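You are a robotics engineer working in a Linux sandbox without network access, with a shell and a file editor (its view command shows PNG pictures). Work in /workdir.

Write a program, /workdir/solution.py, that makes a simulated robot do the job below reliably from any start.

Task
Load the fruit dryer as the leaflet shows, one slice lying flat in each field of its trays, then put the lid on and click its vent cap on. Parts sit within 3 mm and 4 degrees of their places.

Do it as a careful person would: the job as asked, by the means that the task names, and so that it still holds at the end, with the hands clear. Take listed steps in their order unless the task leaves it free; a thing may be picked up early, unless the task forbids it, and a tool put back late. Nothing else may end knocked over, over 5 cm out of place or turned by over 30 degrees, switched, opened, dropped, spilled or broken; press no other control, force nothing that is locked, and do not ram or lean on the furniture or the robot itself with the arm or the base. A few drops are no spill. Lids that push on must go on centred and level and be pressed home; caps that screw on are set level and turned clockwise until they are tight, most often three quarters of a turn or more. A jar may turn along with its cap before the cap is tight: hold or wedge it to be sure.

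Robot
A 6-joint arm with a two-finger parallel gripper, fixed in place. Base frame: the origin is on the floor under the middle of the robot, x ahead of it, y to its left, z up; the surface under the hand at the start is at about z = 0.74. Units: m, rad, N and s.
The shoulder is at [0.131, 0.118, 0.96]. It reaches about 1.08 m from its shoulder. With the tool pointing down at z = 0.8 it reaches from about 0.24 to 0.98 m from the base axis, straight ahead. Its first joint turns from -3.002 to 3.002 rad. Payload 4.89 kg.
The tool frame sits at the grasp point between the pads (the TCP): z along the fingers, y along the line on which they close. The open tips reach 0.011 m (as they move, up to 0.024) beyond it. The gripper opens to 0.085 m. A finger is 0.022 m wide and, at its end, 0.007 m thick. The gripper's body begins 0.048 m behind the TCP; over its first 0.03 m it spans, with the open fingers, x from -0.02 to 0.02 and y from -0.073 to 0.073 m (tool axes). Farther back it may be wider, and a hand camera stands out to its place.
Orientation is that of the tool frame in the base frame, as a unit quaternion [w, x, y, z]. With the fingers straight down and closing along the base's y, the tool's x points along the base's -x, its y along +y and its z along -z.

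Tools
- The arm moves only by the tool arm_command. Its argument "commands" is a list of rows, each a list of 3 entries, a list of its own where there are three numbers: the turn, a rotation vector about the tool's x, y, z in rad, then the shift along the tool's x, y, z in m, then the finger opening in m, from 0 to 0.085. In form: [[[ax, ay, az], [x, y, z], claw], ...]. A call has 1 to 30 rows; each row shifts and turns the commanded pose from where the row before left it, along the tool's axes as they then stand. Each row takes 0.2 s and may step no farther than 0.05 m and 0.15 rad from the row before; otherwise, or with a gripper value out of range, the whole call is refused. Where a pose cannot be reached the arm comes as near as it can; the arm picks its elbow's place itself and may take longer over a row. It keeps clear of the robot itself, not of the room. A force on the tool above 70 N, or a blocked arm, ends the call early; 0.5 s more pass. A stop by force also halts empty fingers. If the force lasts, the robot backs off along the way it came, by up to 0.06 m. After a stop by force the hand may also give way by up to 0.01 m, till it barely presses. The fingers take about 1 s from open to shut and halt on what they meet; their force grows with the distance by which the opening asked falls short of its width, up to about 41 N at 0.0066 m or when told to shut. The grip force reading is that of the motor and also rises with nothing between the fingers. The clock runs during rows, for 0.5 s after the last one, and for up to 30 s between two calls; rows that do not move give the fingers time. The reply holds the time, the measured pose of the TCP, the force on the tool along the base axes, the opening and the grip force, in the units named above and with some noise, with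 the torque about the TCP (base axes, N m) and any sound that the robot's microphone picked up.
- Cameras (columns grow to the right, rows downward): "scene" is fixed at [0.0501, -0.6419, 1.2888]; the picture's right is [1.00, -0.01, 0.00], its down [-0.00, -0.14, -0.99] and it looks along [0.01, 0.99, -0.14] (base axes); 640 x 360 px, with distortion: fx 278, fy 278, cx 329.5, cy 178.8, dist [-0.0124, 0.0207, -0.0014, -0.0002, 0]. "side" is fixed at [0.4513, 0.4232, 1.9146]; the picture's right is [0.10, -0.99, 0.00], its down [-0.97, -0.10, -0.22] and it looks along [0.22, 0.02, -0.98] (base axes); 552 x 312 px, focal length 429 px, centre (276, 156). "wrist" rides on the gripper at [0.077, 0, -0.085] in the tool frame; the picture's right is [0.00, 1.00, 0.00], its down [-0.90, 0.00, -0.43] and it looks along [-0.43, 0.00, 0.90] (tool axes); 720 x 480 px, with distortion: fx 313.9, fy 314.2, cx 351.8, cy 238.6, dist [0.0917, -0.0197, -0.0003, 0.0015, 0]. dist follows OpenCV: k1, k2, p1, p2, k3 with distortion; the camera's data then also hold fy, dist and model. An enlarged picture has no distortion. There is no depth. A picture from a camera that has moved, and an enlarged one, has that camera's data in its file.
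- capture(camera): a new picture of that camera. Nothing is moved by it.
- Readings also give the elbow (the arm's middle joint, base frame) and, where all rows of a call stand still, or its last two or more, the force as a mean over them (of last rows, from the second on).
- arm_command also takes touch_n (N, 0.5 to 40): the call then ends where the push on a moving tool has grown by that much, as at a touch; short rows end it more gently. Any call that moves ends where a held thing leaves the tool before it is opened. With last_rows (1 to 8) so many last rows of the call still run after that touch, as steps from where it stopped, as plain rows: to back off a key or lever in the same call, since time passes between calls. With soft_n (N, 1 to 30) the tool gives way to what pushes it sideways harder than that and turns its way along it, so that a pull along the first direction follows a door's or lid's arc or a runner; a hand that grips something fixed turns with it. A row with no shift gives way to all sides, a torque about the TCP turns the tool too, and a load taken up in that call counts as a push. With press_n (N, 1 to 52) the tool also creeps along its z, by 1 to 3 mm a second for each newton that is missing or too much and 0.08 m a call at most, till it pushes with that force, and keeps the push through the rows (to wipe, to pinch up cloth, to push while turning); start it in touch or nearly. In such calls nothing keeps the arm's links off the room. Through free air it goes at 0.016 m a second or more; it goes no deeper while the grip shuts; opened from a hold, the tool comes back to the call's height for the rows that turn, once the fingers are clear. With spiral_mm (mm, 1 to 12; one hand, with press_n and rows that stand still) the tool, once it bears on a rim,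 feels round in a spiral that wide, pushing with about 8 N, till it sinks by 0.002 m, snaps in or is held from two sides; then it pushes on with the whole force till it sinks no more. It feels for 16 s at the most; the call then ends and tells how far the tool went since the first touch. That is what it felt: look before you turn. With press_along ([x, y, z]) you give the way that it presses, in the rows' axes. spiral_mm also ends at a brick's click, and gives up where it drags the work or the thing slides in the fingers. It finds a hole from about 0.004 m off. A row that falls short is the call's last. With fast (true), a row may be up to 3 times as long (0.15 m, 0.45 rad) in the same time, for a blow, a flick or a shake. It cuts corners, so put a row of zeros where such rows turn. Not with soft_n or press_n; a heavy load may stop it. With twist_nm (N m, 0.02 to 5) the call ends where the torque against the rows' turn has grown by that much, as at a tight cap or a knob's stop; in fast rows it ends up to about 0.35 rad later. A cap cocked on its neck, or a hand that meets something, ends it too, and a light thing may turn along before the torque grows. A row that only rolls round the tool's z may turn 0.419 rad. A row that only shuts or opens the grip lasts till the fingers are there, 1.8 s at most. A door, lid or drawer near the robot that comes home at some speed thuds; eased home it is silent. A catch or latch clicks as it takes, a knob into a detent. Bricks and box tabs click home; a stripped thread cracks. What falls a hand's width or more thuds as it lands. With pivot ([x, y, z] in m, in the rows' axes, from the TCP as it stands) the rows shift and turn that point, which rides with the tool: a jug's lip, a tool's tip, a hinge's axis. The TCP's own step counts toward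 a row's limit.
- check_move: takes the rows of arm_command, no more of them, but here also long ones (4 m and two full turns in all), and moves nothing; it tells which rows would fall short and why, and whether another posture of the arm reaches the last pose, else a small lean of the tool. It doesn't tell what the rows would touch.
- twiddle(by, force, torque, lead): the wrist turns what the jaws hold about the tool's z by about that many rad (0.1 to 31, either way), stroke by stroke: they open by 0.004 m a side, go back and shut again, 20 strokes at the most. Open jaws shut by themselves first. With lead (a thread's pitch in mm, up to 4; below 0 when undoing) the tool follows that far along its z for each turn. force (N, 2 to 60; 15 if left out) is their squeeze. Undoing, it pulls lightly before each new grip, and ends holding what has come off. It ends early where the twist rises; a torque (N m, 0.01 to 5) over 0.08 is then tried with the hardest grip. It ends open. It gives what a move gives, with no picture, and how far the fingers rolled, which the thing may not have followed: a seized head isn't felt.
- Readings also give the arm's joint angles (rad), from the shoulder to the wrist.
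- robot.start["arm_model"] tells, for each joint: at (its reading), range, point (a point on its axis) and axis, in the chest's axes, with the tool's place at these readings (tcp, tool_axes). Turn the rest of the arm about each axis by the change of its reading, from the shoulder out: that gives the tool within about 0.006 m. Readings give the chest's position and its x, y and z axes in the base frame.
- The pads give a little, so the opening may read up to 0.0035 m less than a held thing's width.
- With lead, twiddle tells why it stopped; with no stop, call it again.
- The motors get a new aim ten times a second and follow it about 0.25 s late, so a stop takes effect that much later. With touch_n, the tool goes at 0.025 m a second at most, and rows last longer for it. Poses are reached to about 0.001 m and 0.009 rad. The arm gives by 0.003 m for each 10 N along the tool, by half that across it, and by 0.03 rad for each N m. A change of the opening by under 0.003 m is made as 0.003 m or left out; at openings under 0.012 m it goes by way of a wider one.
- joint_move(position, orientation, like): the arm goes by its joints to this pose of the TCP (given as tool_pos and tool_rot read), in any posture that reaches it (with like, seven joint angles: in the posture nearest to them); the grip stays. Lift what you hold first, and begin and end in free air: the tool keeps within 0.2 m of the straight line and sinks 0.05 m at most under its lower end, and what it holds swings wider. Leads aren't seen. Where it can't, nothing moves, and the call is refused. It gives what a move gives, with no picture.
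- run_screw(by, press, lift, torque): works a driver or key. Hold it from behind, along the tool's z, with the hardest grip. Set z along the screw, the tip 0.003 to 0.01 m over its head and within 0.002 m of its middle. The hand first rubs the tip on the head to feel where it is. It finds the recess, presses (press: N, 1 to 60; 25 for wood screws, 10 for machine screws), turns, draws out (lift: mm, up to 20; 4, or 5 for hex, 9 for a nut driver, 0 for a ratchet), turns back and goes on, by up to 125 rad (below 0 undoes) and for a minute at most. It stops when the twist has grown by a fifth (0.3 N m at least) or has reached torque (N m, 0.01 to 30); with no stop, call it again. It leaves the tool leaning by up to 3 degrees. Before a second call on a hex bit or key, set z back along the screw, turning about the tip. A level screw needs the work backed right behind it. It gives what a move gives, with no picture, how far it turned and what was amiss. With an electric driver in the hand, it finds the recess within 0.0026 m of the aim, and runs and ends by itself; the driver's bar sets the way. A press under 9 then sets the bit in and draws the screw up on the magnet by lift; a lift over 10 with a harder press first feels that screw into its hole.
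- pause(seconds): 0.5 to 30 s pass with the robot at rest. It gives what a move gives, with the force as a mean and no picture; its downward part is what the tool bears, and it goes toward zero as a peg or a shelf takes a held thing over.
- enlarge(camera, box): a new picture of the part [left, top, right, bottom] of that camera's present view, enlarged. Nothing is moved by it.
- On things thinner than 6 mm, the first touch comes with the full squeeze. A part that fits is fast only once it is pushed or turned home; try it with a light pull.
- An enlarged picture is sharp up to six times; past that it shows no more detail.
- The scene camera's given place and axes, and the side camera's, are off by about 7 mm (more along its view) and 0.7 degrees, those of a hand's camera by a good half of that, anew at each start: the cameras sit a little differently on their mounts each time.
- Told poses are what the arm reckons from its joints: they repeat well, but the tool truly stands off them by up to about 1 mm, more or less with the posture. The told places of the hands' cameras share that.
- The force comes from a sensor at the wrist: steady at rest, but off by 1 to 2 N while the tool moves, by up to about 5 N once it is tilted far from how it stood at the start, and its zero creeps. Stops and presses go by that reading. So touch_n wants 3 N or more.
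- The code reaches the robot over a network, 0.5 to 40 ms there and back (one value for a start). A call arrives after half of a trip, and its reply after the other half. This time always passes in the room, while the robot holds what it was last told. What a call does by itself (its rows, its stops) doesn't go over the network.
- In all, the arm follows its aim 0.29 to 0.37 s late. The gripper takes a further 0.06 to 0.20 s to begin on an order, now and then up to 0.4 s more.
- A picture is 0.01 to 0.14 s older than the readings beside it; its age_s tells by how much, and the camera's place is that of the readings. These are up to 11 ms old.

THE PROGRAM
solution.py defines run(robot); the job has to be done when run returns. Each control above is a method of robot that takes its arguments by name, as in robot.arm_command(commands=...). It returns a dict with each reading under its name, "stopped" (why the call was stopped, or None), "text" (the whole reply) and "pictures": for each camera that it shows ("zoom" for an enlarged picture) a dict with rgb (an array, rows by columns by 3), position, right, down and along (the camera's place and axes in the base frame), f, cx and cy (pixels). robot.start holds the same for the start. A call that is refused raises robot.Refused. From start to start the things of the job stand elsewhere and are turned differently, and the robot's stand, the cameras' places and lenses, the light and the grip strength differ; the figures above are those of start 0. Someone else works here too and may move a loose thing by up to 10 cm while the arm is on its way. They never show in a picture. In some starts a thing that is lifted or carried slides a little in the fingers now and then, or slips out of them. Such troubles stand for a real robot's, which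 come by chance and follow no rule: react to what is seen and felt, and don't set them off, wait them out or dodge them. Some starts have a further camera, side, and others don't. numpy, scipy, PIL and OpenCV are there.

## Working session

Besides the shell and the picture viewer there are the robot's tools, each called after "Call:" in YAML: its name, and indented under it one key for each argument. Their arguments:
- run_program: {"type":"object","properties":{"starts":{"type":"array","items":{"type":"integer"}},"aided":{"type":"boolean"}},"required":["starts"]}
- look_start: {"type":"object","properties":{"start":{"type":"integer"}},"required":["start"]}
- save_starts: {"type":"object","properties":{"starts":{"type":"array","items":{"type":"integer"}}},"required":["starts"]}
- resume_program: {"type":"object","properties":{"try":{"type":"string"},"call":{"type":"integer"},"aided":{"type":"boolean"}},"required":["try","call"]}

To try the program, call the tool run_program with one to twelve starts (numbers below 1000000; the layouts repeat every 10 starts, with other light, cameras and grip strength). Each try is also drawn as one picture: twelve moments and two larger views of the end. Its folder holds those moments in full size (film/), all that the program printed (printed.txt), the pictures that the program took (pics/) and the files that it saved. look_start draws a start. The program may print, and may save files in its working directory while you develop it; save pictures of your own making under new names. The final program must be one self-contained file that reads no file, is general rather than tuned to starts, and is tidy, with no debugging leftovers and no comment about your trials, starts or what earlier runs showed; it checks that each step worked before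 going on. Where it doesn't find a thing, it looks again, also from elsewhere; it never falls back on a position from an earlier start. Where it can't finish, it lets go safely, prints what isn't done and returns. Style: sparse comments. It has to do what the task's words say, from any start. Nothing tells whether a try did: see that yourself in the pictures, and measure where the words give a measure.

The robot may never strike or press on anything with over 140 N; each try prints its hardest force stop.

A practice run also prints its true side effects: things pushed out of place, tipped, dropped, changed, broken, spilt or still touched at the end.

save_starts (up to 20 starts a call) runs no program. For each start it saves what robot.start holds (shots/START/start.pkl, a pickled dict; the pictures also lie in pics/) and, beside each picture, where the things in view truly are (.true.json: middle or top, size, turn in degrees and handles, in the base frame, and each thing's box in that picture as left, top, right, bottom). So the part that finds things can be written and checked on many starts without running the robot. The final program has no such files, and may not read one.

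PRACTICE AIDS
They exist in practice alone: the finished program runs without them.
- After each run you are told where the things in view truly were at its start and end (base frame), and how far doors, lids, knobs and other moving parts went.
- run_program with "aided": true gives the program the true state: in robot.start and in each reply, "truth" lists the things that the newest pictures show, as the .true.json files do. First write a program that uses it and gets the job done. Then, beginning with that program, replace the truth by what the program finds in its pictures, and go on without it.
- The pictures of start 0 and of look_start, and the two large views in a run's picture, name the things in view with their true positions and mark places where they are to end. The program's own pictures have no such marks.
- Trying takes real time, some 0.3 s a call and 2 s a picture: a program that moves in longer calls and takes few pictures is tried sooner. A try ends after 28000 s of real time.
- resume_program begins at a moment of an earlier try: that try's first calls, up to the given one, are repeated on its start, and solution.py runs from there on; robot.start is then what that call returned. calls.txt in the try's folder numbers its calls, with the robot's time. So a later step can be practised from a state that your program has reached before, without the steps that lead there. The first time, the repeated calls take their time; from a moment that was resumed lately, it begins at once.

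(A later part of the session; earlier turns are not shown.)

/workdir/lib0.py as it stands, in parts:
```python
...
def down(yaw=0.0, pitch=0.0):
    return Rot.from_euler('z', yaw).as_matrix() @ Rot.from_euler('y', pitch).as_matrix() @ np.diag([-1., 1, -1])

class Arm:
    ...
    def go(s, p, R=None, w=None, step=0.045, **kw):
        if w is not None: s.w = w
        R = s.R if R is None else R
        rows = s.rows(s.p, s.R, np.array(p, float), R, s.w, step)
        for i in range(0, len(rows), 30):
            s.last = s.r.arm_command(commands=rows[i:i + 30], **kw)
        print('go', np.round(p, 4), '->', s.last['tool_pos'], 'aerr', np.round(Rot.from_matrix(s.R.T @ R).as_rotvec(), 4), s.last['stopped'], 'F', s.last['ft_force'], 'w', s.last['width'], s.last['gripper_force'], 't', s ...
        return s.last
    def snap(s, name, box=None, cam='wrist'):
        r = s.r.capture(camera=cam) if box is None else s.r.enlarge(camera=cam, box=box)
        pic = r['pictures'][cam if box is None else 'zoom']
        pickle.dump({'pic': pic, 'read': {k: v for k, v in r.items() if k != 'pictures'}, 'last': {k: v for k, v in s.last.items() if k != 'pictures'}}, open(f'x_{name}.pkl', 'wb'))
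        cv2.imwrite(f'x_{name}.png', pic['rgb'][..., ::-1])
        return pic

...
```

View /workdir/v/a.png

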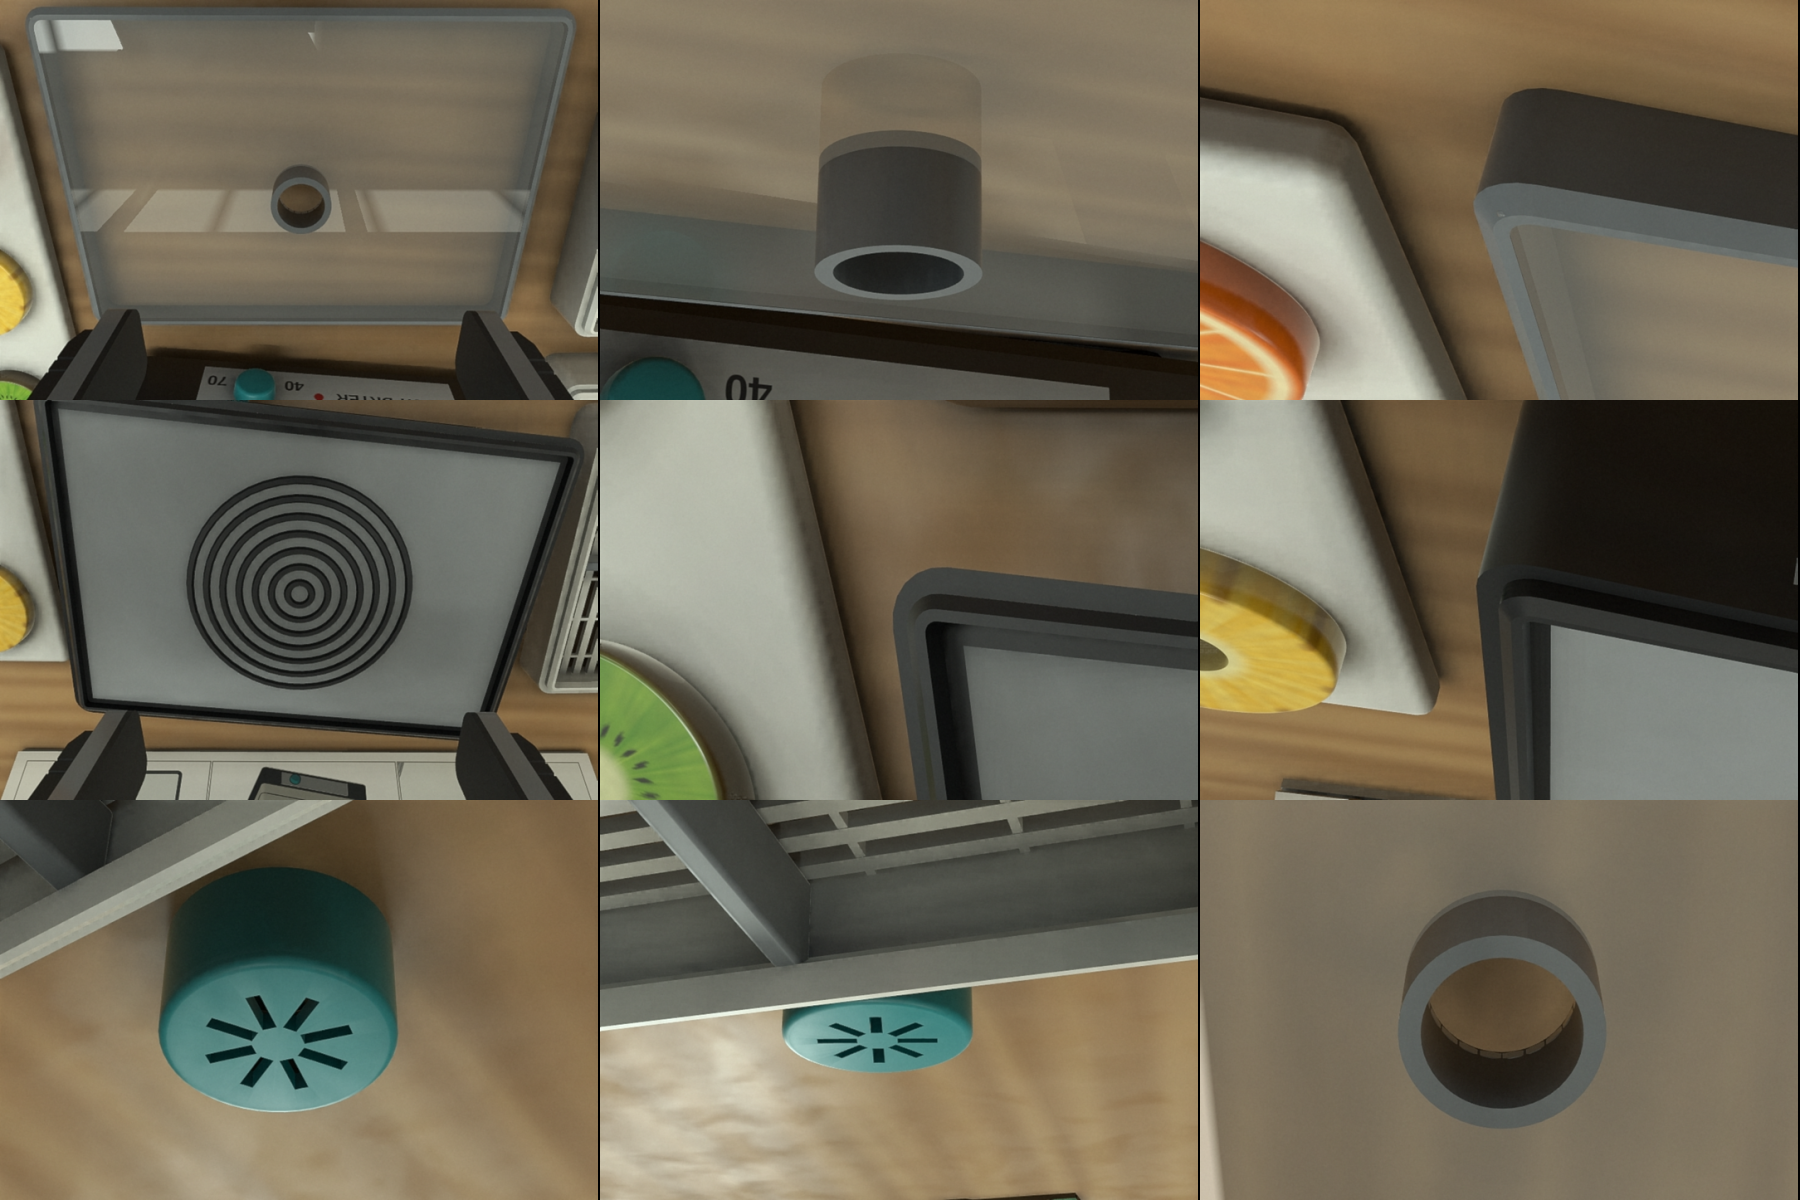

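```bash
cd /workdir; cat > dev.py <<'E'
import numpy as np, cv2, pickle, glob, json
from scipy.spatial.transform import Rotation as Rot
from scipy.optimize import least_squares
from scipy.ndimage import map_coordinates
def load(run,n): 
    d=pickle.load(open(f'{run}/x_{n}.pkl','rb')); p=d['pic']; p['read']=d['read']; return p
def pose(pic,c):
    R=np.stack([pic['right'],pic['down'],pic['along']],1); u,_,vt=np.linalg.svd(R); R=u@vt
    return np.array(pic['position'])+R@c[:3], R@Rot.from_rotvec(c[3:6]).as_matrix()
def proj(pic,X,c):
    p,R=pose(pic,c); Y=(np.atleast_2d(X)-p)@R; x=Y[:,0]/Y[:,2]; y=Y[:,1]/Y[:,2]
    if 'dist' in pic:
        k1,k2,p1,p2,k3=pic['dist']; r2=x*x+y*y; g=1+k1*r2+k2*r2*r2
        x,y=x*g+2*p1*x*y+p2*(r2+2*x*x), y*g+p1*(r2+2*y*y)+2*p2*x*y
    o=c[6] if len(c)>6 else 0
    return np.stack([pic['f']*x+pic['cx']+o,pic.get('fy',pic['f'])*y+pic['cy']+o],1)
def rays(pic,uv,c):
    p,R=pose(pic,c); K=np.array([[pic['f'],0,pic['cx']],[0,pic.get('fy',pic['f']),pic['cy']],[0,0,1]])
    o=c[6] if len(c)>6 else 0
    n=cv2.undistortPointsIter(np.array(uv,float).reshape(-1,1,2)-o,K,np.array(pic.get('dist',np.zeros(5)),float),None,None,(3,30,1e-9))[:,0]
    d=np.c_[n,np.ones(len(n))]@R.T; return p,d
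def onz(pic,uv,z,c):
    p,d=rays(pic,uv,c); return p+d*((z-p[2])/d[:,2])[:,None]
def rect(pic,c,x0,x1,y0,y1,z,res):
    xs=np.arange(x0,x1,res); ys=np.arange(y0,y1,res); X,Y=np.meshgrid(xs,ys,indexing='ij')
    uv=proj(pic,np.c_[X.ravel(),Y.ravel(),np.full(X.size,z)],c).reshape(*X.shape,2).astype(np.float32)
    return cv2.remap(pic['rgb'],uv[...,0],uv[...,1],cv2.INTER_CUBIC)
E
cat > /tmp/cal.py <<'E'
import sys; sys.path.insert(0,'/workdir')
from dev import *
run='runs/004_start0'
pics=[load(run,f'cal{i}') for i in range(5)]
th=[t for t in json.load(open('shots/0/pics/000_side.true.json'))['things'] if t['size'][2]<0.011]
C=np.array([t['centre'][:2] for t in th]); rad=np.array([t['size'][0]/2 for t in th])
c=np.zeros(7)
# patch registration on the slices' top faces
def patch(p,i,c): 
    r=rad[i]+0.004
    return rect(p,c,C[i,0]-r,C[i,0]+r,C[i,1]-r,C[i,1]+r,0.762,0.0004)
for it in range(3):
    obs=[]
    for i in range(12):
        ref=patch(pics[0],i,c).astype(np.float32)
        n=ref.shape[0]; yy,xx=np.mgrid[:n,:n]; m=(np.hypot(yy-n/2,xx-n/2)*0.0004<rad[i]*0.9).astype(np.uint8)
        for k,p in enumerate(pics):
            im=patch(p,i,c).astype(np.float32)
            W=np.eye(2,3,dtype=np.float32)
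            try:
                hp=lambda a:(lambda g:cv2.GaussianBlur(g,(0,0),2)-cv2.GaussianBlur(g,(0,0),12))(a.sum(2))
                if it==0:
                    s,_=cv2.phaseCorrelate(hp(ref)*m,hp(im)); W[:,2]=s
                cc,W=cv2.findTransformECC(hp(ref),hp(im),W,cv2.MOTION_TRANSLATION,(3,100,1e-5),m,1)
            except Exception as e: continue
            if cc<0.6: continue
            X=np.array([C[i,0]+W[1,2]*0.0004,C[i,1]+W[0,2]*0.0004,0.762])
            obs.append((k,i,proj(p,X,c)[0]))
    def f(v):
        cc=np.r_[v[:6],0]; P=v[6:].reshape(12,2)
        return np.concatenate([proj(pics[k],np.r_[P[i],0.762],cc)[0]-uv for k,i,uv in obs])
    s=least_squares(f,np.r_[c[:6],C.ravel()],loss='soft_l1',f_scale=0.3,x_scale=0.001)
    c=np.r_[s.x[:6],0]; print(len(obs),c[:3]*1e3,np.degrees(c[3:6]),np.median(abs(s.fun)),s.fun.std())
print(np.round((s.x[6:].reshape(12,2)-C)*1e3,1).T)
np.save('/tmp/c0.npy',c)
E
python3 /tmp/cal.py
```

```text
Traceback (most recent call last):
  File "/tmp/cal.py", line 32, in <module>
    s=least_squares(f,np.r_[c[:6],C.ravel()],loss='soft_l1',f_scale=0.3,x_scale=0.001)
  File "/tmp/cal.py", line 31, in f
    return np.concatenate([proj(pics[k],np.r_[P[i],0.762],cc)[0]-uv for k,i,uv in obs])
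           ~~~~~~~~~~~~~~^^^^^^^^^^^^^^^^^^^^^^^^^^^^^^^^^^^^^^^^^^^^^^^^^^^^^^^^^^^^^^
ValueError: need at least one array to concatenate
```

```bash
cd /workdir; cat > /tmp/cal.py <<'E'
import sys; sys.path.insert(0,'/workdir')
from dev import *
run='runs/004_start0'
pics=[load(run,f'cal{i}') for i in range(5)]
th=[t for t in json.load(open('shots/0/pics/000_side.true.json'))['things'] if t['size'][2]<0.011]
C=np.array([t['centre'][:2] for t in th]); rad=np.array([t['size'][0]/2 for t in th])
c=np.zeros(7)
ims=[rect(p,c,0.49,0.85,0.04,0.32,0.762,0.0007) for p in pics]
cv2.imwrite('v/a.png',np.hstack(ims[:4])[...,::-1])
E
python3 /tmp/cal.py
```

```text
(no output)
```

View /workdir/v/a.png

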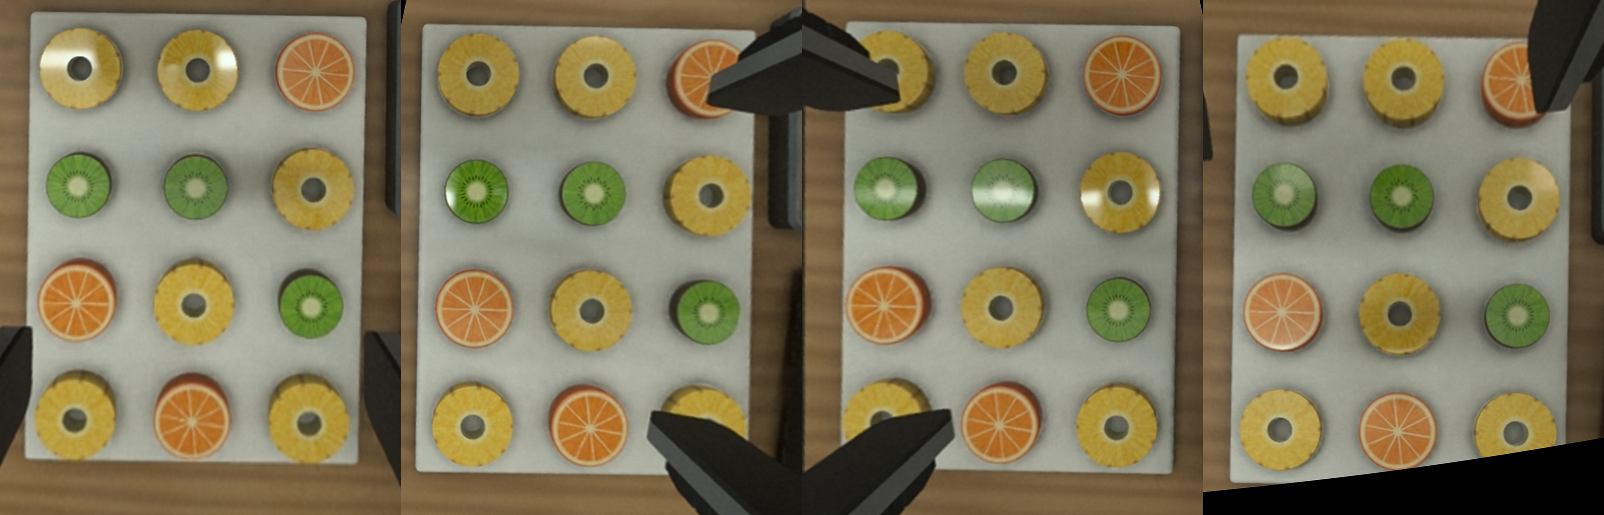

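```bash
cd /workdir; cat > /tmp/cal.py <<'E'
import sys; sys.path.insert(0,'/workdir')
from dev import *
run='runs/004_start0'
pics=[load(run,f'cal{i}') for i in range(5)]
th=[t for t in json.load(open('shots/0/pics/000_side.true.json'))['things'] if t['size'][2]<0.011]
C=np.array([t['centre'][:2] for t in th]); rad=np.array([t['size'][0]/2 for t in th])
c=np.zeros(7); res=0.0003
def patch(p,i,c,r): 
    g=rect(p,c,C[i,0]-r,C[i,0]+r-1e-6,C[i,1]-r,C[i,1]+r-1e-6,0.762,res).astype(np.float32).sum(2)
    return cv2.GaussianBlur(g,(0,0),2)-cv2.GaussianBlur(g,(0,0),8)
for it in range(4):
    obs=[]
    for i in range(12):
        ref=patch(pics[4],i,c,0.015)
        for k,p in enumerate(pics):
            m=cv2.matchTemplate(patch(p,i,c,0.027),ref,cv2.TM_CCOEFF_NORMED)
            a,b=np.unravel_index(m.argmax(),m.shape)
            if m.max()<0.6 or min(a,b)<1 or max(a,b)>m.shape[0]-2: continue
            sp=lambda l,c,r:(l-r)/(2*(l-2*c+r))
            X=np.array([C[i,0]+(a+sp(*m[a-1:a+2,b]))*res-0.012,C[i,1]+(b+sp(*m[a,b-1:b+2]))*res-0.012,0.762])
            obs.append((k,i,proj(p,X,c)[0]))
    def f(v):
        cc=np.r_[v[:6],0]; P=v[6:].reshape(12,2)
        return np.concatenate([proj(pics[k],np.r_[P[i],0.762],cc)[0]-uv for k,i,uv in obs])
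    s=least_squares(f,np.r_[c[:6],C.ravel()],loss='soft_l1',f_scale=0.3,x_scale=0.001)
    c=np.r_[s.x[:6],0]; print(len(obs),c[:3]*1e3,np.degrees(c[3:6]),np.median(abs(s.fun)),s.fun.std())
print(np.round((s.x[6:].reshape(12,2)-C)*1e3,1).T)
np.save('c0.npy',c)
E
python3 /tmp/cal.py
```

```text
53 [-0.79354748  0.22504064 -4.62418975] [-0.46949763  0.37357248 -0.71394645] 0.07802809199195337 0.14758532377671268
54 [-0.82879914  0.33437289 -4.65817278] [-0.45385065  0.37770012 -0.67422476] 0.06577516702853359 0.13646557895247804
54 [-0.82408187  0.3377624  -4.64673781] [-0.45317775  0.3771145  -0.67834316] 0.06515282943507827 0.13615231736943606
54 [-0.82418186  0.33767579 -4.64557694] [-0.45318902  0.37712488 -0.67796511] 0.06518951277234919 0.13620726717231604
[[ 0.1  0.3 -0.  -0.   0.  -0.1  0.2 -0.1  0.   0.1  0.  -0.1]
 [-0.   0.1  0.   0.1  0.2 -0.   0.1 -0.   0.1  0.1 -0.1  0.1]]
```

```bash
cd /workdir; cat > /tmp/sec.py <<'E'
import sys; sys.path.insert(0,'/workdir')
from dev import *
run='runs/004_start0'; c=np.load('c0.npy')
def section(names,ctr,yaw,axis,span,ur,zr,res=0.00005,gain=1):
    # object frame: a = long axis, b = short axis
    a=np.array([np.cos(yaw),np.sin(yaw),0]); b=np.array([-a[1],a[0],0])
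    e,u=(a,b) if axis=='a' else (b,a)
    us=np.arange(*ur,res); zs=np.arange(*zr,res)[::-1]; U,Z=np.meshgrid(us,zs)
    out=np.zeros(U.shape+(3,))
    for k,n in enumerate(names):
        if n is None: continue
        p=load(run,n); g=cv2.GaussianBlur(np.sqrt(p['rgb'].astype(np.float32).mean(2)),(0,0),0.8)
        gm=np.hypot(cv2.Sobel(g,5,1,0),cv2.Sobel(g,5,0,1))
        acc=[]
        for s in np.linspace(*span,7):
            X=np.r_[ctr,0.74]+s*e+U.reshape(-1,1)*u+Z.reshape(-1,1)*np.array([0,0,1.])
            uv=proj(p,X,c).reshape(*U.shape,2).astype(np.float32)
            acc.append(cv2.remap(gm,uv[...,0],uv[...,1],cv2.INTER_LINEAR))
        m=np.median(acc,0); out[...,k]=np.clip(m/max(m.max(),1e-3),0,1)**0.6
    im=(out*255).astype(np.uint8).copy()
    for x in np.arange(np.ceil(ur[0]*1e3),ur[1]*1e3):
        if x%2==0:
            px=int((x/1e3-ur[0])/res); im[:,px]=np.maximum(im[:,px],70); cv2.putText(im,f'{x:.0f}',(px-12,12),0,0.4,(255,255,255))
    for z in np.arange(np.ceil(zr[0]*1e3),zr[1]*1e3):
        if z%2==0:
            py=int((zs[0]-z/1e3)/res); im[py]=np.maximum(im[py],70); cv2.putText(im,f'{z:.0f}',(0,py+4),0,0.4,(255,255,255))
    return im
if __name__=='__main__':
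    A=section(['trayA_z2','trayB_z2','trayC_z2'],[0.564,0.706],np.radians(-89),'a',(0.085,0.1),(-0.088,-0.066),(0.016,0.038))
    B=section(['baseA_z2','baseB_z2','baseC_z2'],[0.7695,0.4496],np.radians(-95),'a',(0.085,0.1),(-0.088,-0.066),(0.046,0.068))
    C=section(['lidA_z2','lidB_z2','lidC_z2'],[0.568,0.44],np.radians(-90),'a',(0.085,0.1),(-0.088,-0.066),(0.002,0.024))
    D=section(['trayA_z1','trayB_z1','trayC_z1'],[0.564,0.706],np.radians(-89),'a',(-0.02,0.02),(-0.011,0.011),(0.016,0.038))
    E=section(['trayA_z1','trayB_z1','trayC_z1'],[0.564,0.706],np.radians(-89),'a',(-0.02,0.02),(-0.018,0.004),(-0.002,0.020))
    F=section(['trayA_z1','trayB_z1','trayC_z1'],[0.564,0.706],np.radians(-89),'b',(-0.03,-0.015),(-0.048,-0.026),(-0.002,0.020))
    f=lambda i:cv2.resize(i,(560,560))
    cv2.imwrite('v/a.png',np.vstack([np.hstack([f(A),f(B),f(C)]),np.hstack([f(D),f(E),f(F)])])[...,::-1])
E
python3 /tmp/sec.py
```

```text
(no output)
```

View /workdir/v/a.png

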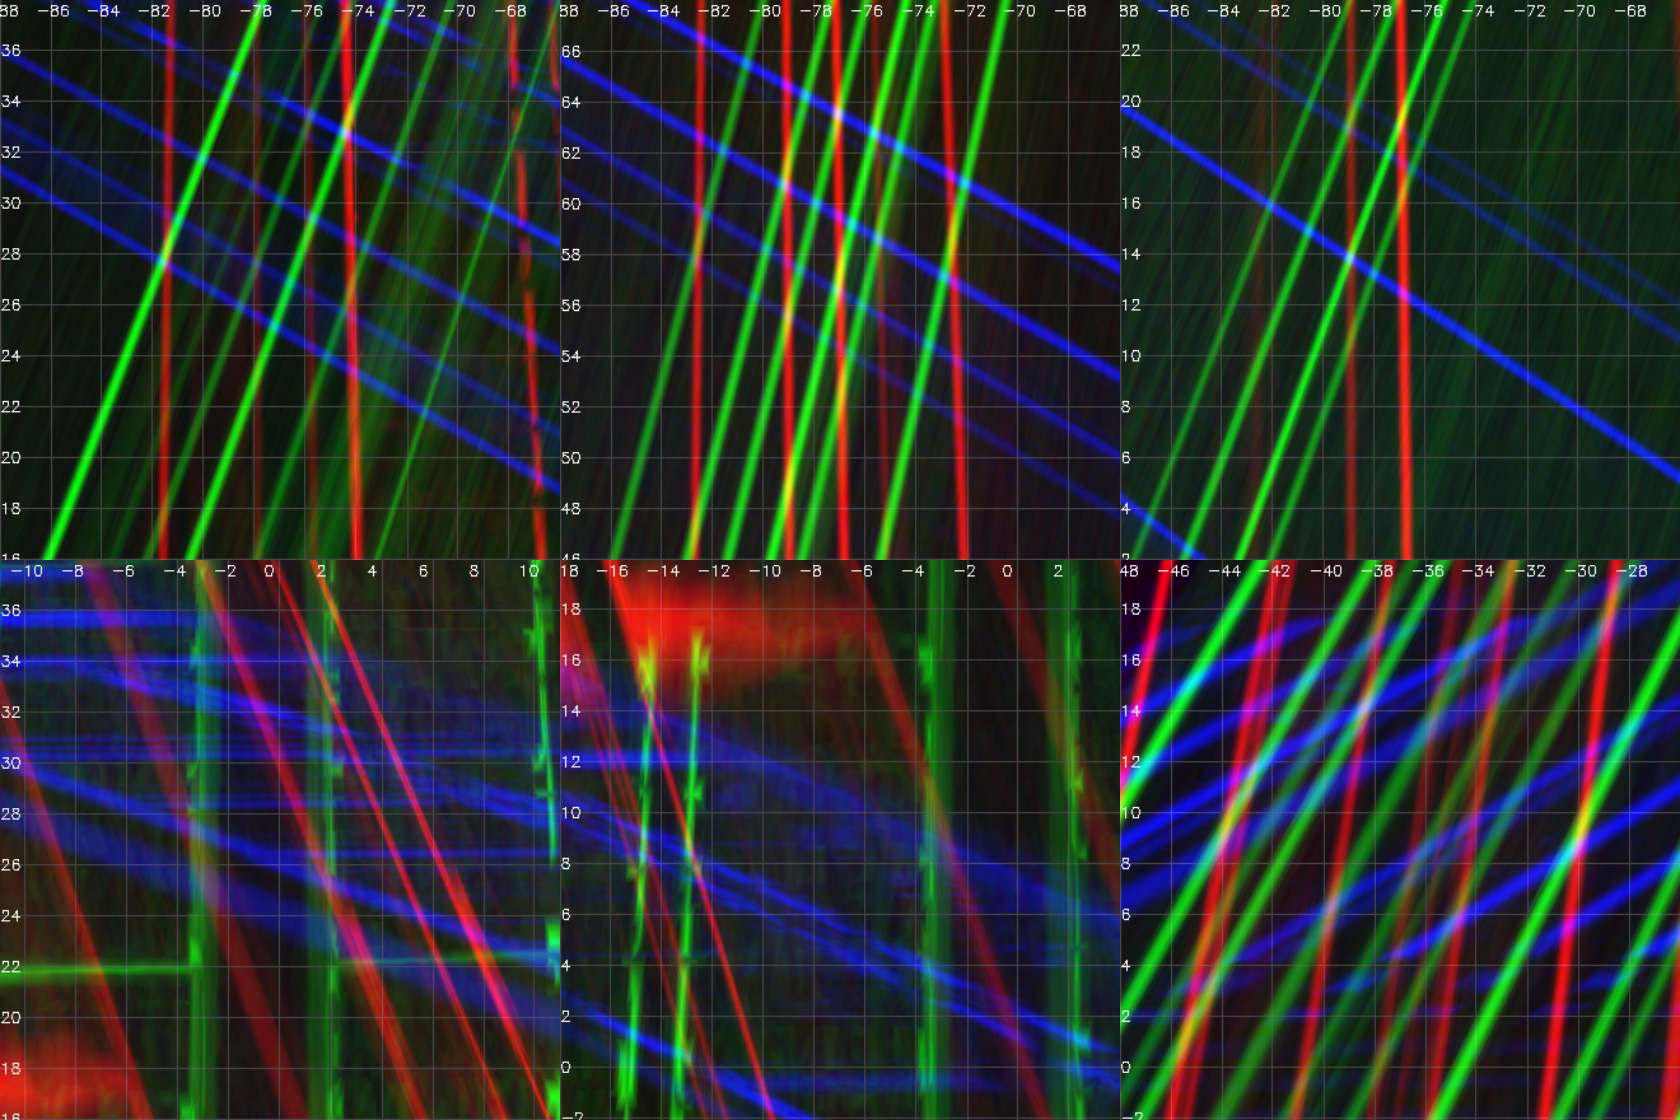

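```bash
cd /workdir; cat > /tmp/lay.py <<'E'
import sys; sys.path.insert(0,'/workdir')
from dev import *
ims=[]
for s in range(10):
    p=pickle.load(open(f'shots/{s}/start.pkl','rb'))['pictures']['side']
    im=rect(p,np.zeros(6),0.40,1.3,-0.05,1.05,0.755,0.002)[::-1,::-1].copy()
    h=cv2.cvtColor(im,cv2.COLOR_RGB2HSV); m=((abs(h[...,0].astype(int)-90)<10)&(h[...,1]>100)).astype(np.uint8)
    n,l,st,ce=cv2.connectedComponentsWithStats(m)
    print(s,[(round(1.298-c[1]*0.002,3),round(1.048-c[0]*0.002,3),a[4]) for c,a in zip(ce[1:],st[1:]) if a[4]>100])
    ims.append(im)
ims+= [np.zeros_like(ims[0])]*2
cv2.imwrite('v/a.png',np.vstack([np.hstack(ims[i:i+4]) for i in (0,4,8)])[...,::-1])
E
python3 /tmp/lay.py
```

```text
0 [(np.float64(0.561), np.float64(0.879), np.int32(250))]
1 [(np.float64(0.572), np.float64(0.88), np.int32(166))]
2 [(np.float64(0.606), np.float64(0.887), np.int32(189))]
3 [(np.float64(0.569), np.float64(0.881), np.int32(197))]
4 [(np.float64(0.578), np.float64(0.879), np.int32(225))]
5 [(np.float64(0.619), np.float64(0.869), np.int32(259))]
6 [(np.float64(0.596), np.float64(0.908), np.int32(252))]
7 [(np.float64(0.556), np.float64(0.876), np.int32(241))]
8 [(np.float64(0.602), np.float64(0.865), np.int32(218))]
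9 [(np.float64(0.585), np.float64(0.897), np.int32(111))]
```

View /workdir/v/a.png

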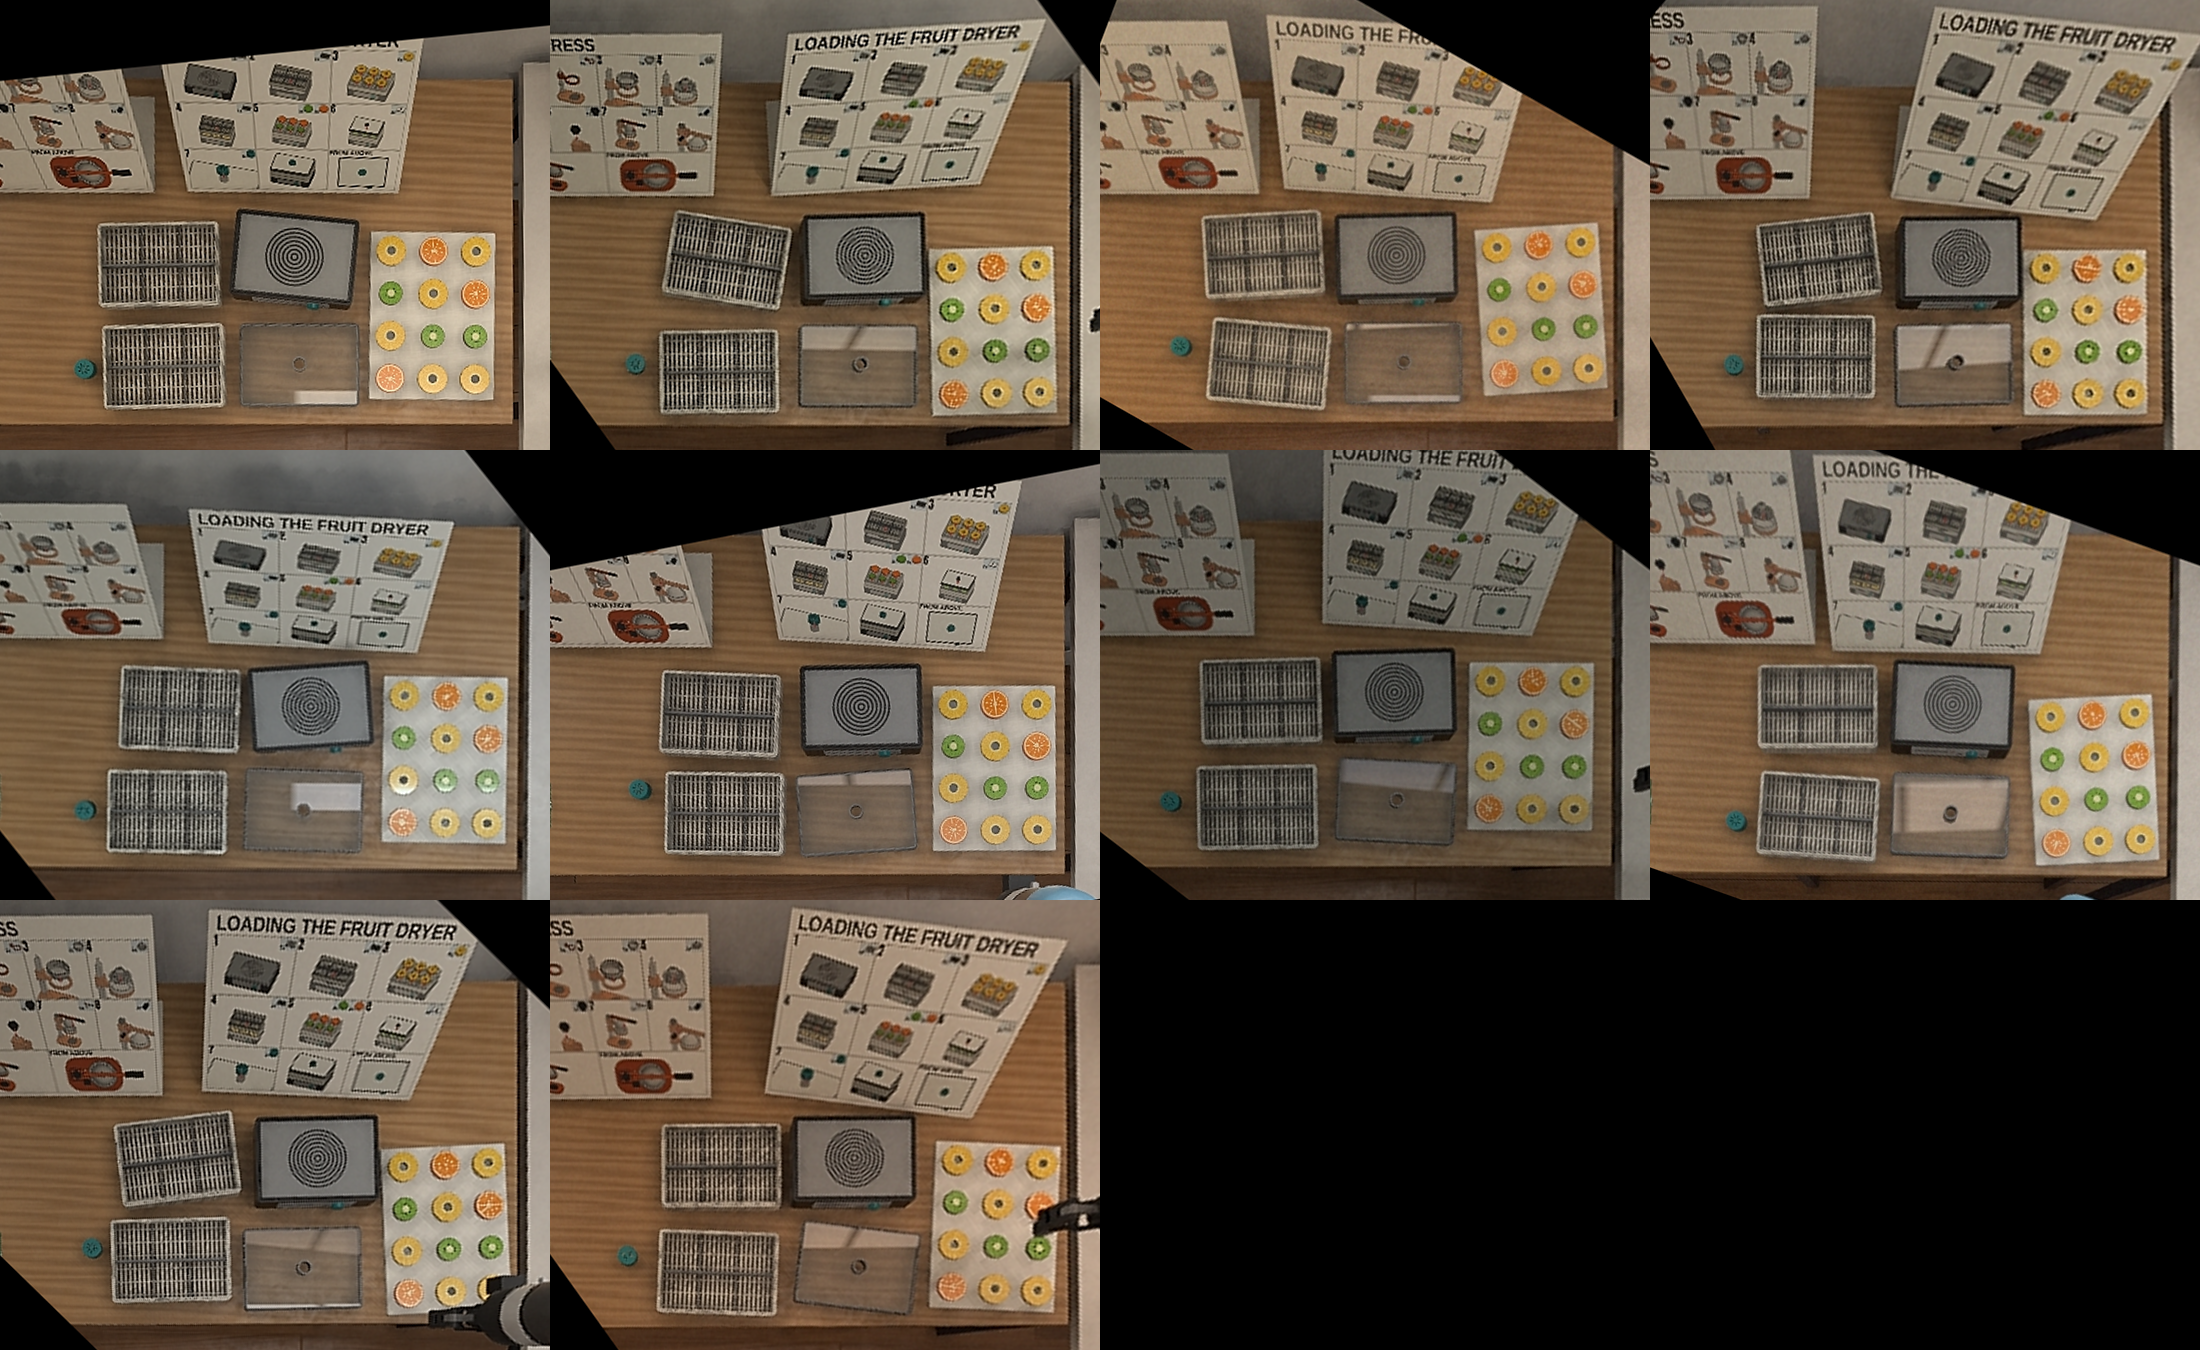

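```bash
cd /workdir; cat > /tmp/top.py <<'E'
import sys; sys.path.insert(0,'/workdir')
from dev import *
run='runs/004_start0'; c=np.load('c0.npy')
def prof(name,ctr,yaw,axis,span,ur,z,res=0.00005):
    a=np.array([np.cos(yaw),np.sin(yaw),0]); b=np.array([-a[1],a[0],0])
    e,u=(a,b) if axis=='a' else (b,a)
    p=load(run,name); g=p['rgb'].astype(np.float32).mean(2)
    us=np.arange(*ur,res); S,U=np.meshgrid(np.linspace(*span,21),us)
    X=np.r_[ctr,0.74+z]+S.reshape(-1,1)*e+U.reshape(-1,1)*u
    uv=proj(p,X,c).reshape(*U.shape,2).astype(np.float32)
    v=cv2.remap(g,uv[...,0],uv[...,1],cv2.INTER_CUBIC).mean(1)
    from scipy.ndimage import gaussian_filter1d as G
    from scipy.signal import find_peaks
    d=G(v,4,order=1); i,_=find_peaks(abs(d),height=abs(d).max()*0.2)
    print(name,axis,z,' '.join(f'{us[k]*1e3:.1f}{"+" if d[k]>0 else "-"}' for k in i))
T=[0.5644,0.706]; y=np.radians(-89)
prof('trayA_z0',T,y,'b',(-0.05,-0.025),(-0.125,0.125),0.008)
prof('trayA_z0',T,y,'b',(0.02,0.035),(-0.125,0.125),0.008)
prof('trayB_z0',T,y,'a',(0.02,0.035),(-0.09,0.09),0.008)
prof('trayB_z0',T,y,'a',(-0.1,-0.08),(-0.09,0.09),0.033)
prof('trayB_z0',T,y,'a',(0.0,0.02),(-0.09,0.09),0.033)
prof('trayB_z0',T,y,'a',(0.0,0.02),(-0.09,0.09),0.028)
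prof('trayA_z0',T,y,'b',(-0.05,-0.025),(-0.125,-0.105),0.033)
prof('trayA_z0',T,y,'b',(-0.05,-0.025),(0.105,0.125),0.033)
prof('trayA_z0',T,y,'b',(-0.05,-0.025),(-0.125,-0.105),0.028)
prof('trayA_z0',T,y,'b',(-0.05,-0.025),(0.105,0.125),0.028)
B=[0.769,0.4496]; y=np.radians(-95)
for z in (0.058,0.059):
  prof('baseA_z0',B,y,'b',(-0.001,0.001),(-0.125,0.125),z)
  prof('baseA_z0',B,y,'a',(-0.001,0.001),(-0.09,0.09),z)
  prof('baseB_z0',B,y,'a',(-0.001,0.001),(-0.09,0.09),z)
L=[0.568,0.44]; y=np.radians(-90)
prof('lidA_z0',L,y,'b',(-0.06,-0.04),(-0.125,0.125),0.016)
prof('lidB_z0',L,y,'a',(0.02,0.04),(-0.09,0.09),0.016)
prof('lidA_z1',L,y,'b',(-0.0005,0.0005),(-0.02,0.02),0.036)
prof('lidB_z1',L,y,'a',(-0.0005,0.0005),(-0.02,0.02),0.036)
# cap: triangulate the hub, then the outline
pa,pb=load(run,'capA_z0'),load(run,'capB_z0')
A=[];bb=[]
for p,uv in ((pa,(277*1.2,(1042-800)*1.2)),(pb,((877-600)*1.2,(1040.5-800)*1.2))):
    o,d=rays(p,[uv],c); d=d[0]/np.linalg.norm(d[0]); M=np.eye(3)-np.outer(d,d); A.append(M); bb.append(M@o)
X=np.linalg.lstsq(np.vstack(A),np.concatenate(bb),rcond=None)[0]; print('cap',X)
e=onz(pa,[(159*1.2,232*1.2),(398*1.2,232*1.2)],X[2]-0.001,c); print(np.linalg.norm(e[0]-e[1]))
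E
python3 /tmp/top.py
```

```text
trayA_z0 b 0.008 -124.3- -120.2- -113.3+ -108.9- -107.4- -104.2+ -99.6- -98.2- -94.9+ -90.3- -89.0- -85.6+ -81.0- -79.8- -76.3+ -71.7- -70.7- -67.0+ -62.4- -57.7+ -53.0- -48.4+ -43.7- -39.2+ -36.2- -34.1- -29.8+ -25.1- -20.5+ -15.8- -11.2+ -6.6- -1.9+ 2.7- 7.3+ 12.0- 16.5+ 21.3- 25.8+ 30.6- 34.8+ 39.9- 44.5+ 49.2- 53.9+ 58.5- 63.2+ 67.8- 71.4+ 72.5+ 77.1- 80.6+ 81.8+ 86.4- 89.8+ 91.1+ 95.7- 99.0+ 100.4+ 105.0- 108.2+ 109.7+ 121.3+
trayA_z0 b 0.008 -121.0- -109.7- -108.2- -105.0+ -100.4- -99.0- -95.7+ -91.1- -89.9- -86.5+ -81.8- -80.7- -77.2+ -72.5- -71.6- -67.9+ -63.2- -58.6+ -53.9- -49.3+ -44.6- -40.1+ -37.2- -36.2+ -35.0- -30.7+ -25.9- -21.4+ -16.7- -12.1+ -7.4- -2.8+ 1.9- 6.4+ 11.1- 15.7+ 20.4- 24.9+ 29.7- 33.9+ 39.1- 43.7+ 48.4- 53.0+ 57.7- 62.3+ 67.0- 70.6+ 71.6+ 76.3- 79.8+ 80.9+ 85.6- 89.0+ 90.2+ 94.9- 98.1+ 99.6+ 104.2- 107.3+ 108.9+ 120.4+ 124.6+
trayB_z0 a 0.008 -86.4+ -84.6- -67.8+ -66.0- -41.3+ -39.4- -14.8+ -12.8- -3.4+ 2.2- 11.6+ 13.5- 38.1+ 40.0- 64.6+ 66.5- 80.5+ 83.3+ 85.1- 89.2-
trayB_z0 a 0.033 -89.5+ -82.5+ -78.8+ -77.2- -75.0- -62.2+ -38.5+ -36.9- -13.2- -4.6+ 0.3- 32.4+ 34.2- 56.2+ 57.8- 70.3+ 72.8+ 74.4- 78.0- 89.1-
trayB_z0 a 0.033 -81.1+ -77.5+ -75.9- -60.9+ -59.2- -37.2+ -35.5- -13.5+ -11.8- 10.1+ 11.8- 33.7+ 35.4- 57.4+ 59.1- 74.1+ 75.7- 79.3-
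trayB_z0 a 0.028 -83.0+ -79.3+ -77.7- -62.3+ -60.6- -38.1+ -36.3- -13.8+ -12.1- -3.4+ 1.7- 10.3+ 12.1- 34.5+ 36.3- 58.8+ 60.5- 75.9+ 77.5- 81.2-
trayA_z0 b 0.033 -114.9+ -110.6- -106.9-
trayA_z0 b 0.033 107.5+ 111.4+ 113.0- 115.6-
trayA_z0 b 0.028 -117.7+ -115.8+ -113.4- -109.5-
trayA_z0 b 0.028 110.3+ 114.2+ 115.9- 118.5-
baseA_z0 b 0.058 -118.2- -116.5+ -115.5- -113.9- -111.2+ -108.4+ -56.0- -53.6- -52.4+ -48.1- -45.5- -44.4+ -40.1- -37.5- -36.4+ -32.1- -29.4- -28.4+ -24.1- -21.4- -20.4+ -16.0- -13.3- -12.3+ -8.0- -5.2- -4.3+ 3.9- 6.8- 7.6+ 11.9- 12.8+ 14.8- 15.6+ 19.9- 20.9+ 22.9- 23.7+ 28.0- 28.9+ 31.7+ 36.0- 37.0+ 39.7+ 44.0- 45.1+ 47.8+ 52.0- 53.1+ 55.8+ 108.1- 113.3+ 115.9- 118.0- 119.0+ 122.4+ 124.2+
baseA_z0 a 0.058 -86.0+ -82.5- -72.2+ -56.0- -52.3+ -47.9- -46.9+ -44.2+ -39.9- -38.8+ -36.3+ -31.9- -30.7+ -28.3+ -23.9- -22.7+ -20.2+ -15.9- -14.6+ -12.2+ -7.9- -6.6+ -4.2+ 4.0- 7.6+ 12.0- 13.5+ 15.7+ 20.1- 23.7+ 28.0- 29.7+ 31.8+ 36.1- 37.8+ 39.8+ 44.0- 47.9+ 52.0- 56.0+ 72.0- 78.4+ 80.8- 81.7+
baseB_z0 a 0.058 -82.1- -77.8+ -76.2- -75.2+ -72.2+ -55.9- -53.2- -52.2+ -47.9- -47.1+ -45.2- -44.2+ -39.9- -39.0+ -37.1- -36.2+ -31.9- -31.0+ -29.0- -28.2+ -23.8- -22.9+ -21.0- -20.1+ -15.8- -14.9+ -12.9- -12.1+ -7.7- -6.8+ -4.0+ 4.2- 5.1+ 7.0- 7.9+ 12.2- 13.2+ 15.9+ 20.2- 21.3+ 23.9+ 28.3- 29.3+ 31.9+ 36.3- 37.4+ 40.0+ 44.3- 45.5+ 48.0+ 52.3- 53.5+ 55.9+ 72.2- 75.2- 77.1+ 82.0+
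baseA_z0 b 0.059 -117.6- -115.9+ -114.9- -113.4- -110.7+ -107.8+ -55.7- -53.4- -52.1+ -47.8- -45.3- -44.2+ -39.8- -37.3- -36.2+ -31.9- -29.2- -28.2+ -23.9- -21.2- -20.2+ -15.9- -13.2- -12.2+ -7.9- -5.2- -4.2+ 3.9- 6.7- 7.6+ 11.9- 12.7+ 14.8- 15.6+ 19.9- 20.8+ 22.8- 23.6+ 27.9- 28.8+ 30.8- 31.5+ 35.9- 36.8+ 39.6+ 43.8- 44.9+ 47.6+ 51.8- 52.9+ 55.5+ 107.6- 112.8+ 115.4- 117.5- 118.4+ 121.8+ 123.7+
baseA_z0 a 0.059 -86.0+ -82.5- -72.3+ -56.1- -52.4+ -48.1- -47.1+ -44.4+ -40.1- -39.0+ -36.5+ -32.2- -31.0+ -28.5+ -24.2- -23.0+ -20.5+ -16.2- -14.9+ -12.5+ -8.3- -6.9+ -4.6+ 3.6- 7.2+ 11.6- 13.1+ 15.2+ 19.6- 21.1+ 23.2+ 27.5- 29.2+ 31.3+ 35.5- 37.2+ 39.3+ 43.5- 47.3+ 51.4- 55.4+ 71.3- 77.7+ 80.0- 81.0+
baseB_z0 a 0.059 -81.8- -77.6+ -76.0- -74.9+ -72.0+ -55.8- -53.1- -52.1+ -47.8- -47.0+ -45.1- -44.1+ -39.8- -39.0+ -37.0- -36.1+ -31.8- -31.0+ -29.0- -28.1+ -23.8- -22.9+ -21.0- -20.1+ -15.8- -14.9+ -12.9- -12.1+ -7.8- -6.9+ -4.1+ 4.1- 5.0+ 7.8+ 12.1- 13.1+ 15.8+ 20.0- 21.1+ 23.7+ 28.0- 29.1+ 31.7+ 36.0- 37.2+ 39.7+ 44.0- 45.2+ 47.7+ 52.0- 53.2+ 55.6+ 71.8- 74.7- 76.7+ 81.6+
lidA_z0 b 0.016 -118.3+ -116.9+ -114.9- -113.2+ 112.9- 114.6+ 116.6-
lidB_z0 a 0.016 -80.7+ -78.6- -77.5+ 44.3+ 68.7- 69.9- 76.7- 77.9+ 79.8-
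lidA_z1 b 0.036 -18.8+ -14.6- -11.5- -7.8+ -6.2+ 5.0- 6.7- 10.3+ 13.4+
lidB_z1 a 0.036 -14.6- -11.5- -8.4+ -7.7+ -7.2+ 6.8- 7.4- 10.3+ 13.4+
cap [0.5586045  0.86373597 0.76040059]
0.037425385166433546
```

```bash
cd /workdir; cat lib0.py > solution.py; cat >> solution.py <<'E'

def run(robot):
    a = Arm(robot)
    a.go([0.6, 0.3, 1.0], down())
    B = np.array([0.769, 0.4496]); yaw = np.radians(-95); ea = np.array([np.cos(yaw), np.sin(yaw)])
    p = B + 0.085 * ea
    R = down(np.radians(85))
    a.go([*p, 0.9], R)
    for w in (0.085, 0.066, 0.058, 0.046, 0.025, 0.006, 0.0):
        a.go([*p, 0.83], R, w)
        a.last = robot.pause(seconds=1)
        a.snap(f'w{int(w*1000)}')
        a.go([*p, 0.80], R, step=0.002, touch_n=3)
        print(a.last['text'].replace('\n', ' | ')[:330] if w == 0.085 else '')
        r = robot.pause(seconds=0.5); a.last = r
        print('EXT', w, r['width'], round(r['tool_pos'][2] - 0.798, 4), r['ft_force'])
    a.go([*p, 0.86], R, 0.05)
    for k in range(5):
        a.last = robot.arm_command(commands=[[[0, 0, 0.002], [0.0003, 0, 0], 0.05]])
        print('small', a.last['tool_pos'], a.last['tool_rot'])
    for k in range(4):
        a.go([*p, 0.86], R)
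    for k in range(3):
        a.go([p[0] - 0.1, p[1] - 0.1, 0.9], down(0.3)); a.last = robot.pause(seconds=1); print(a.last['tool_pos'], a.last['tool_rot'])
        a.go([*p, 0.86], R); a.last = robot.pause(seconds=1); print(a.last['tool_pos'], a.last['tool_rot'])
E
```

```text
(no output)
```

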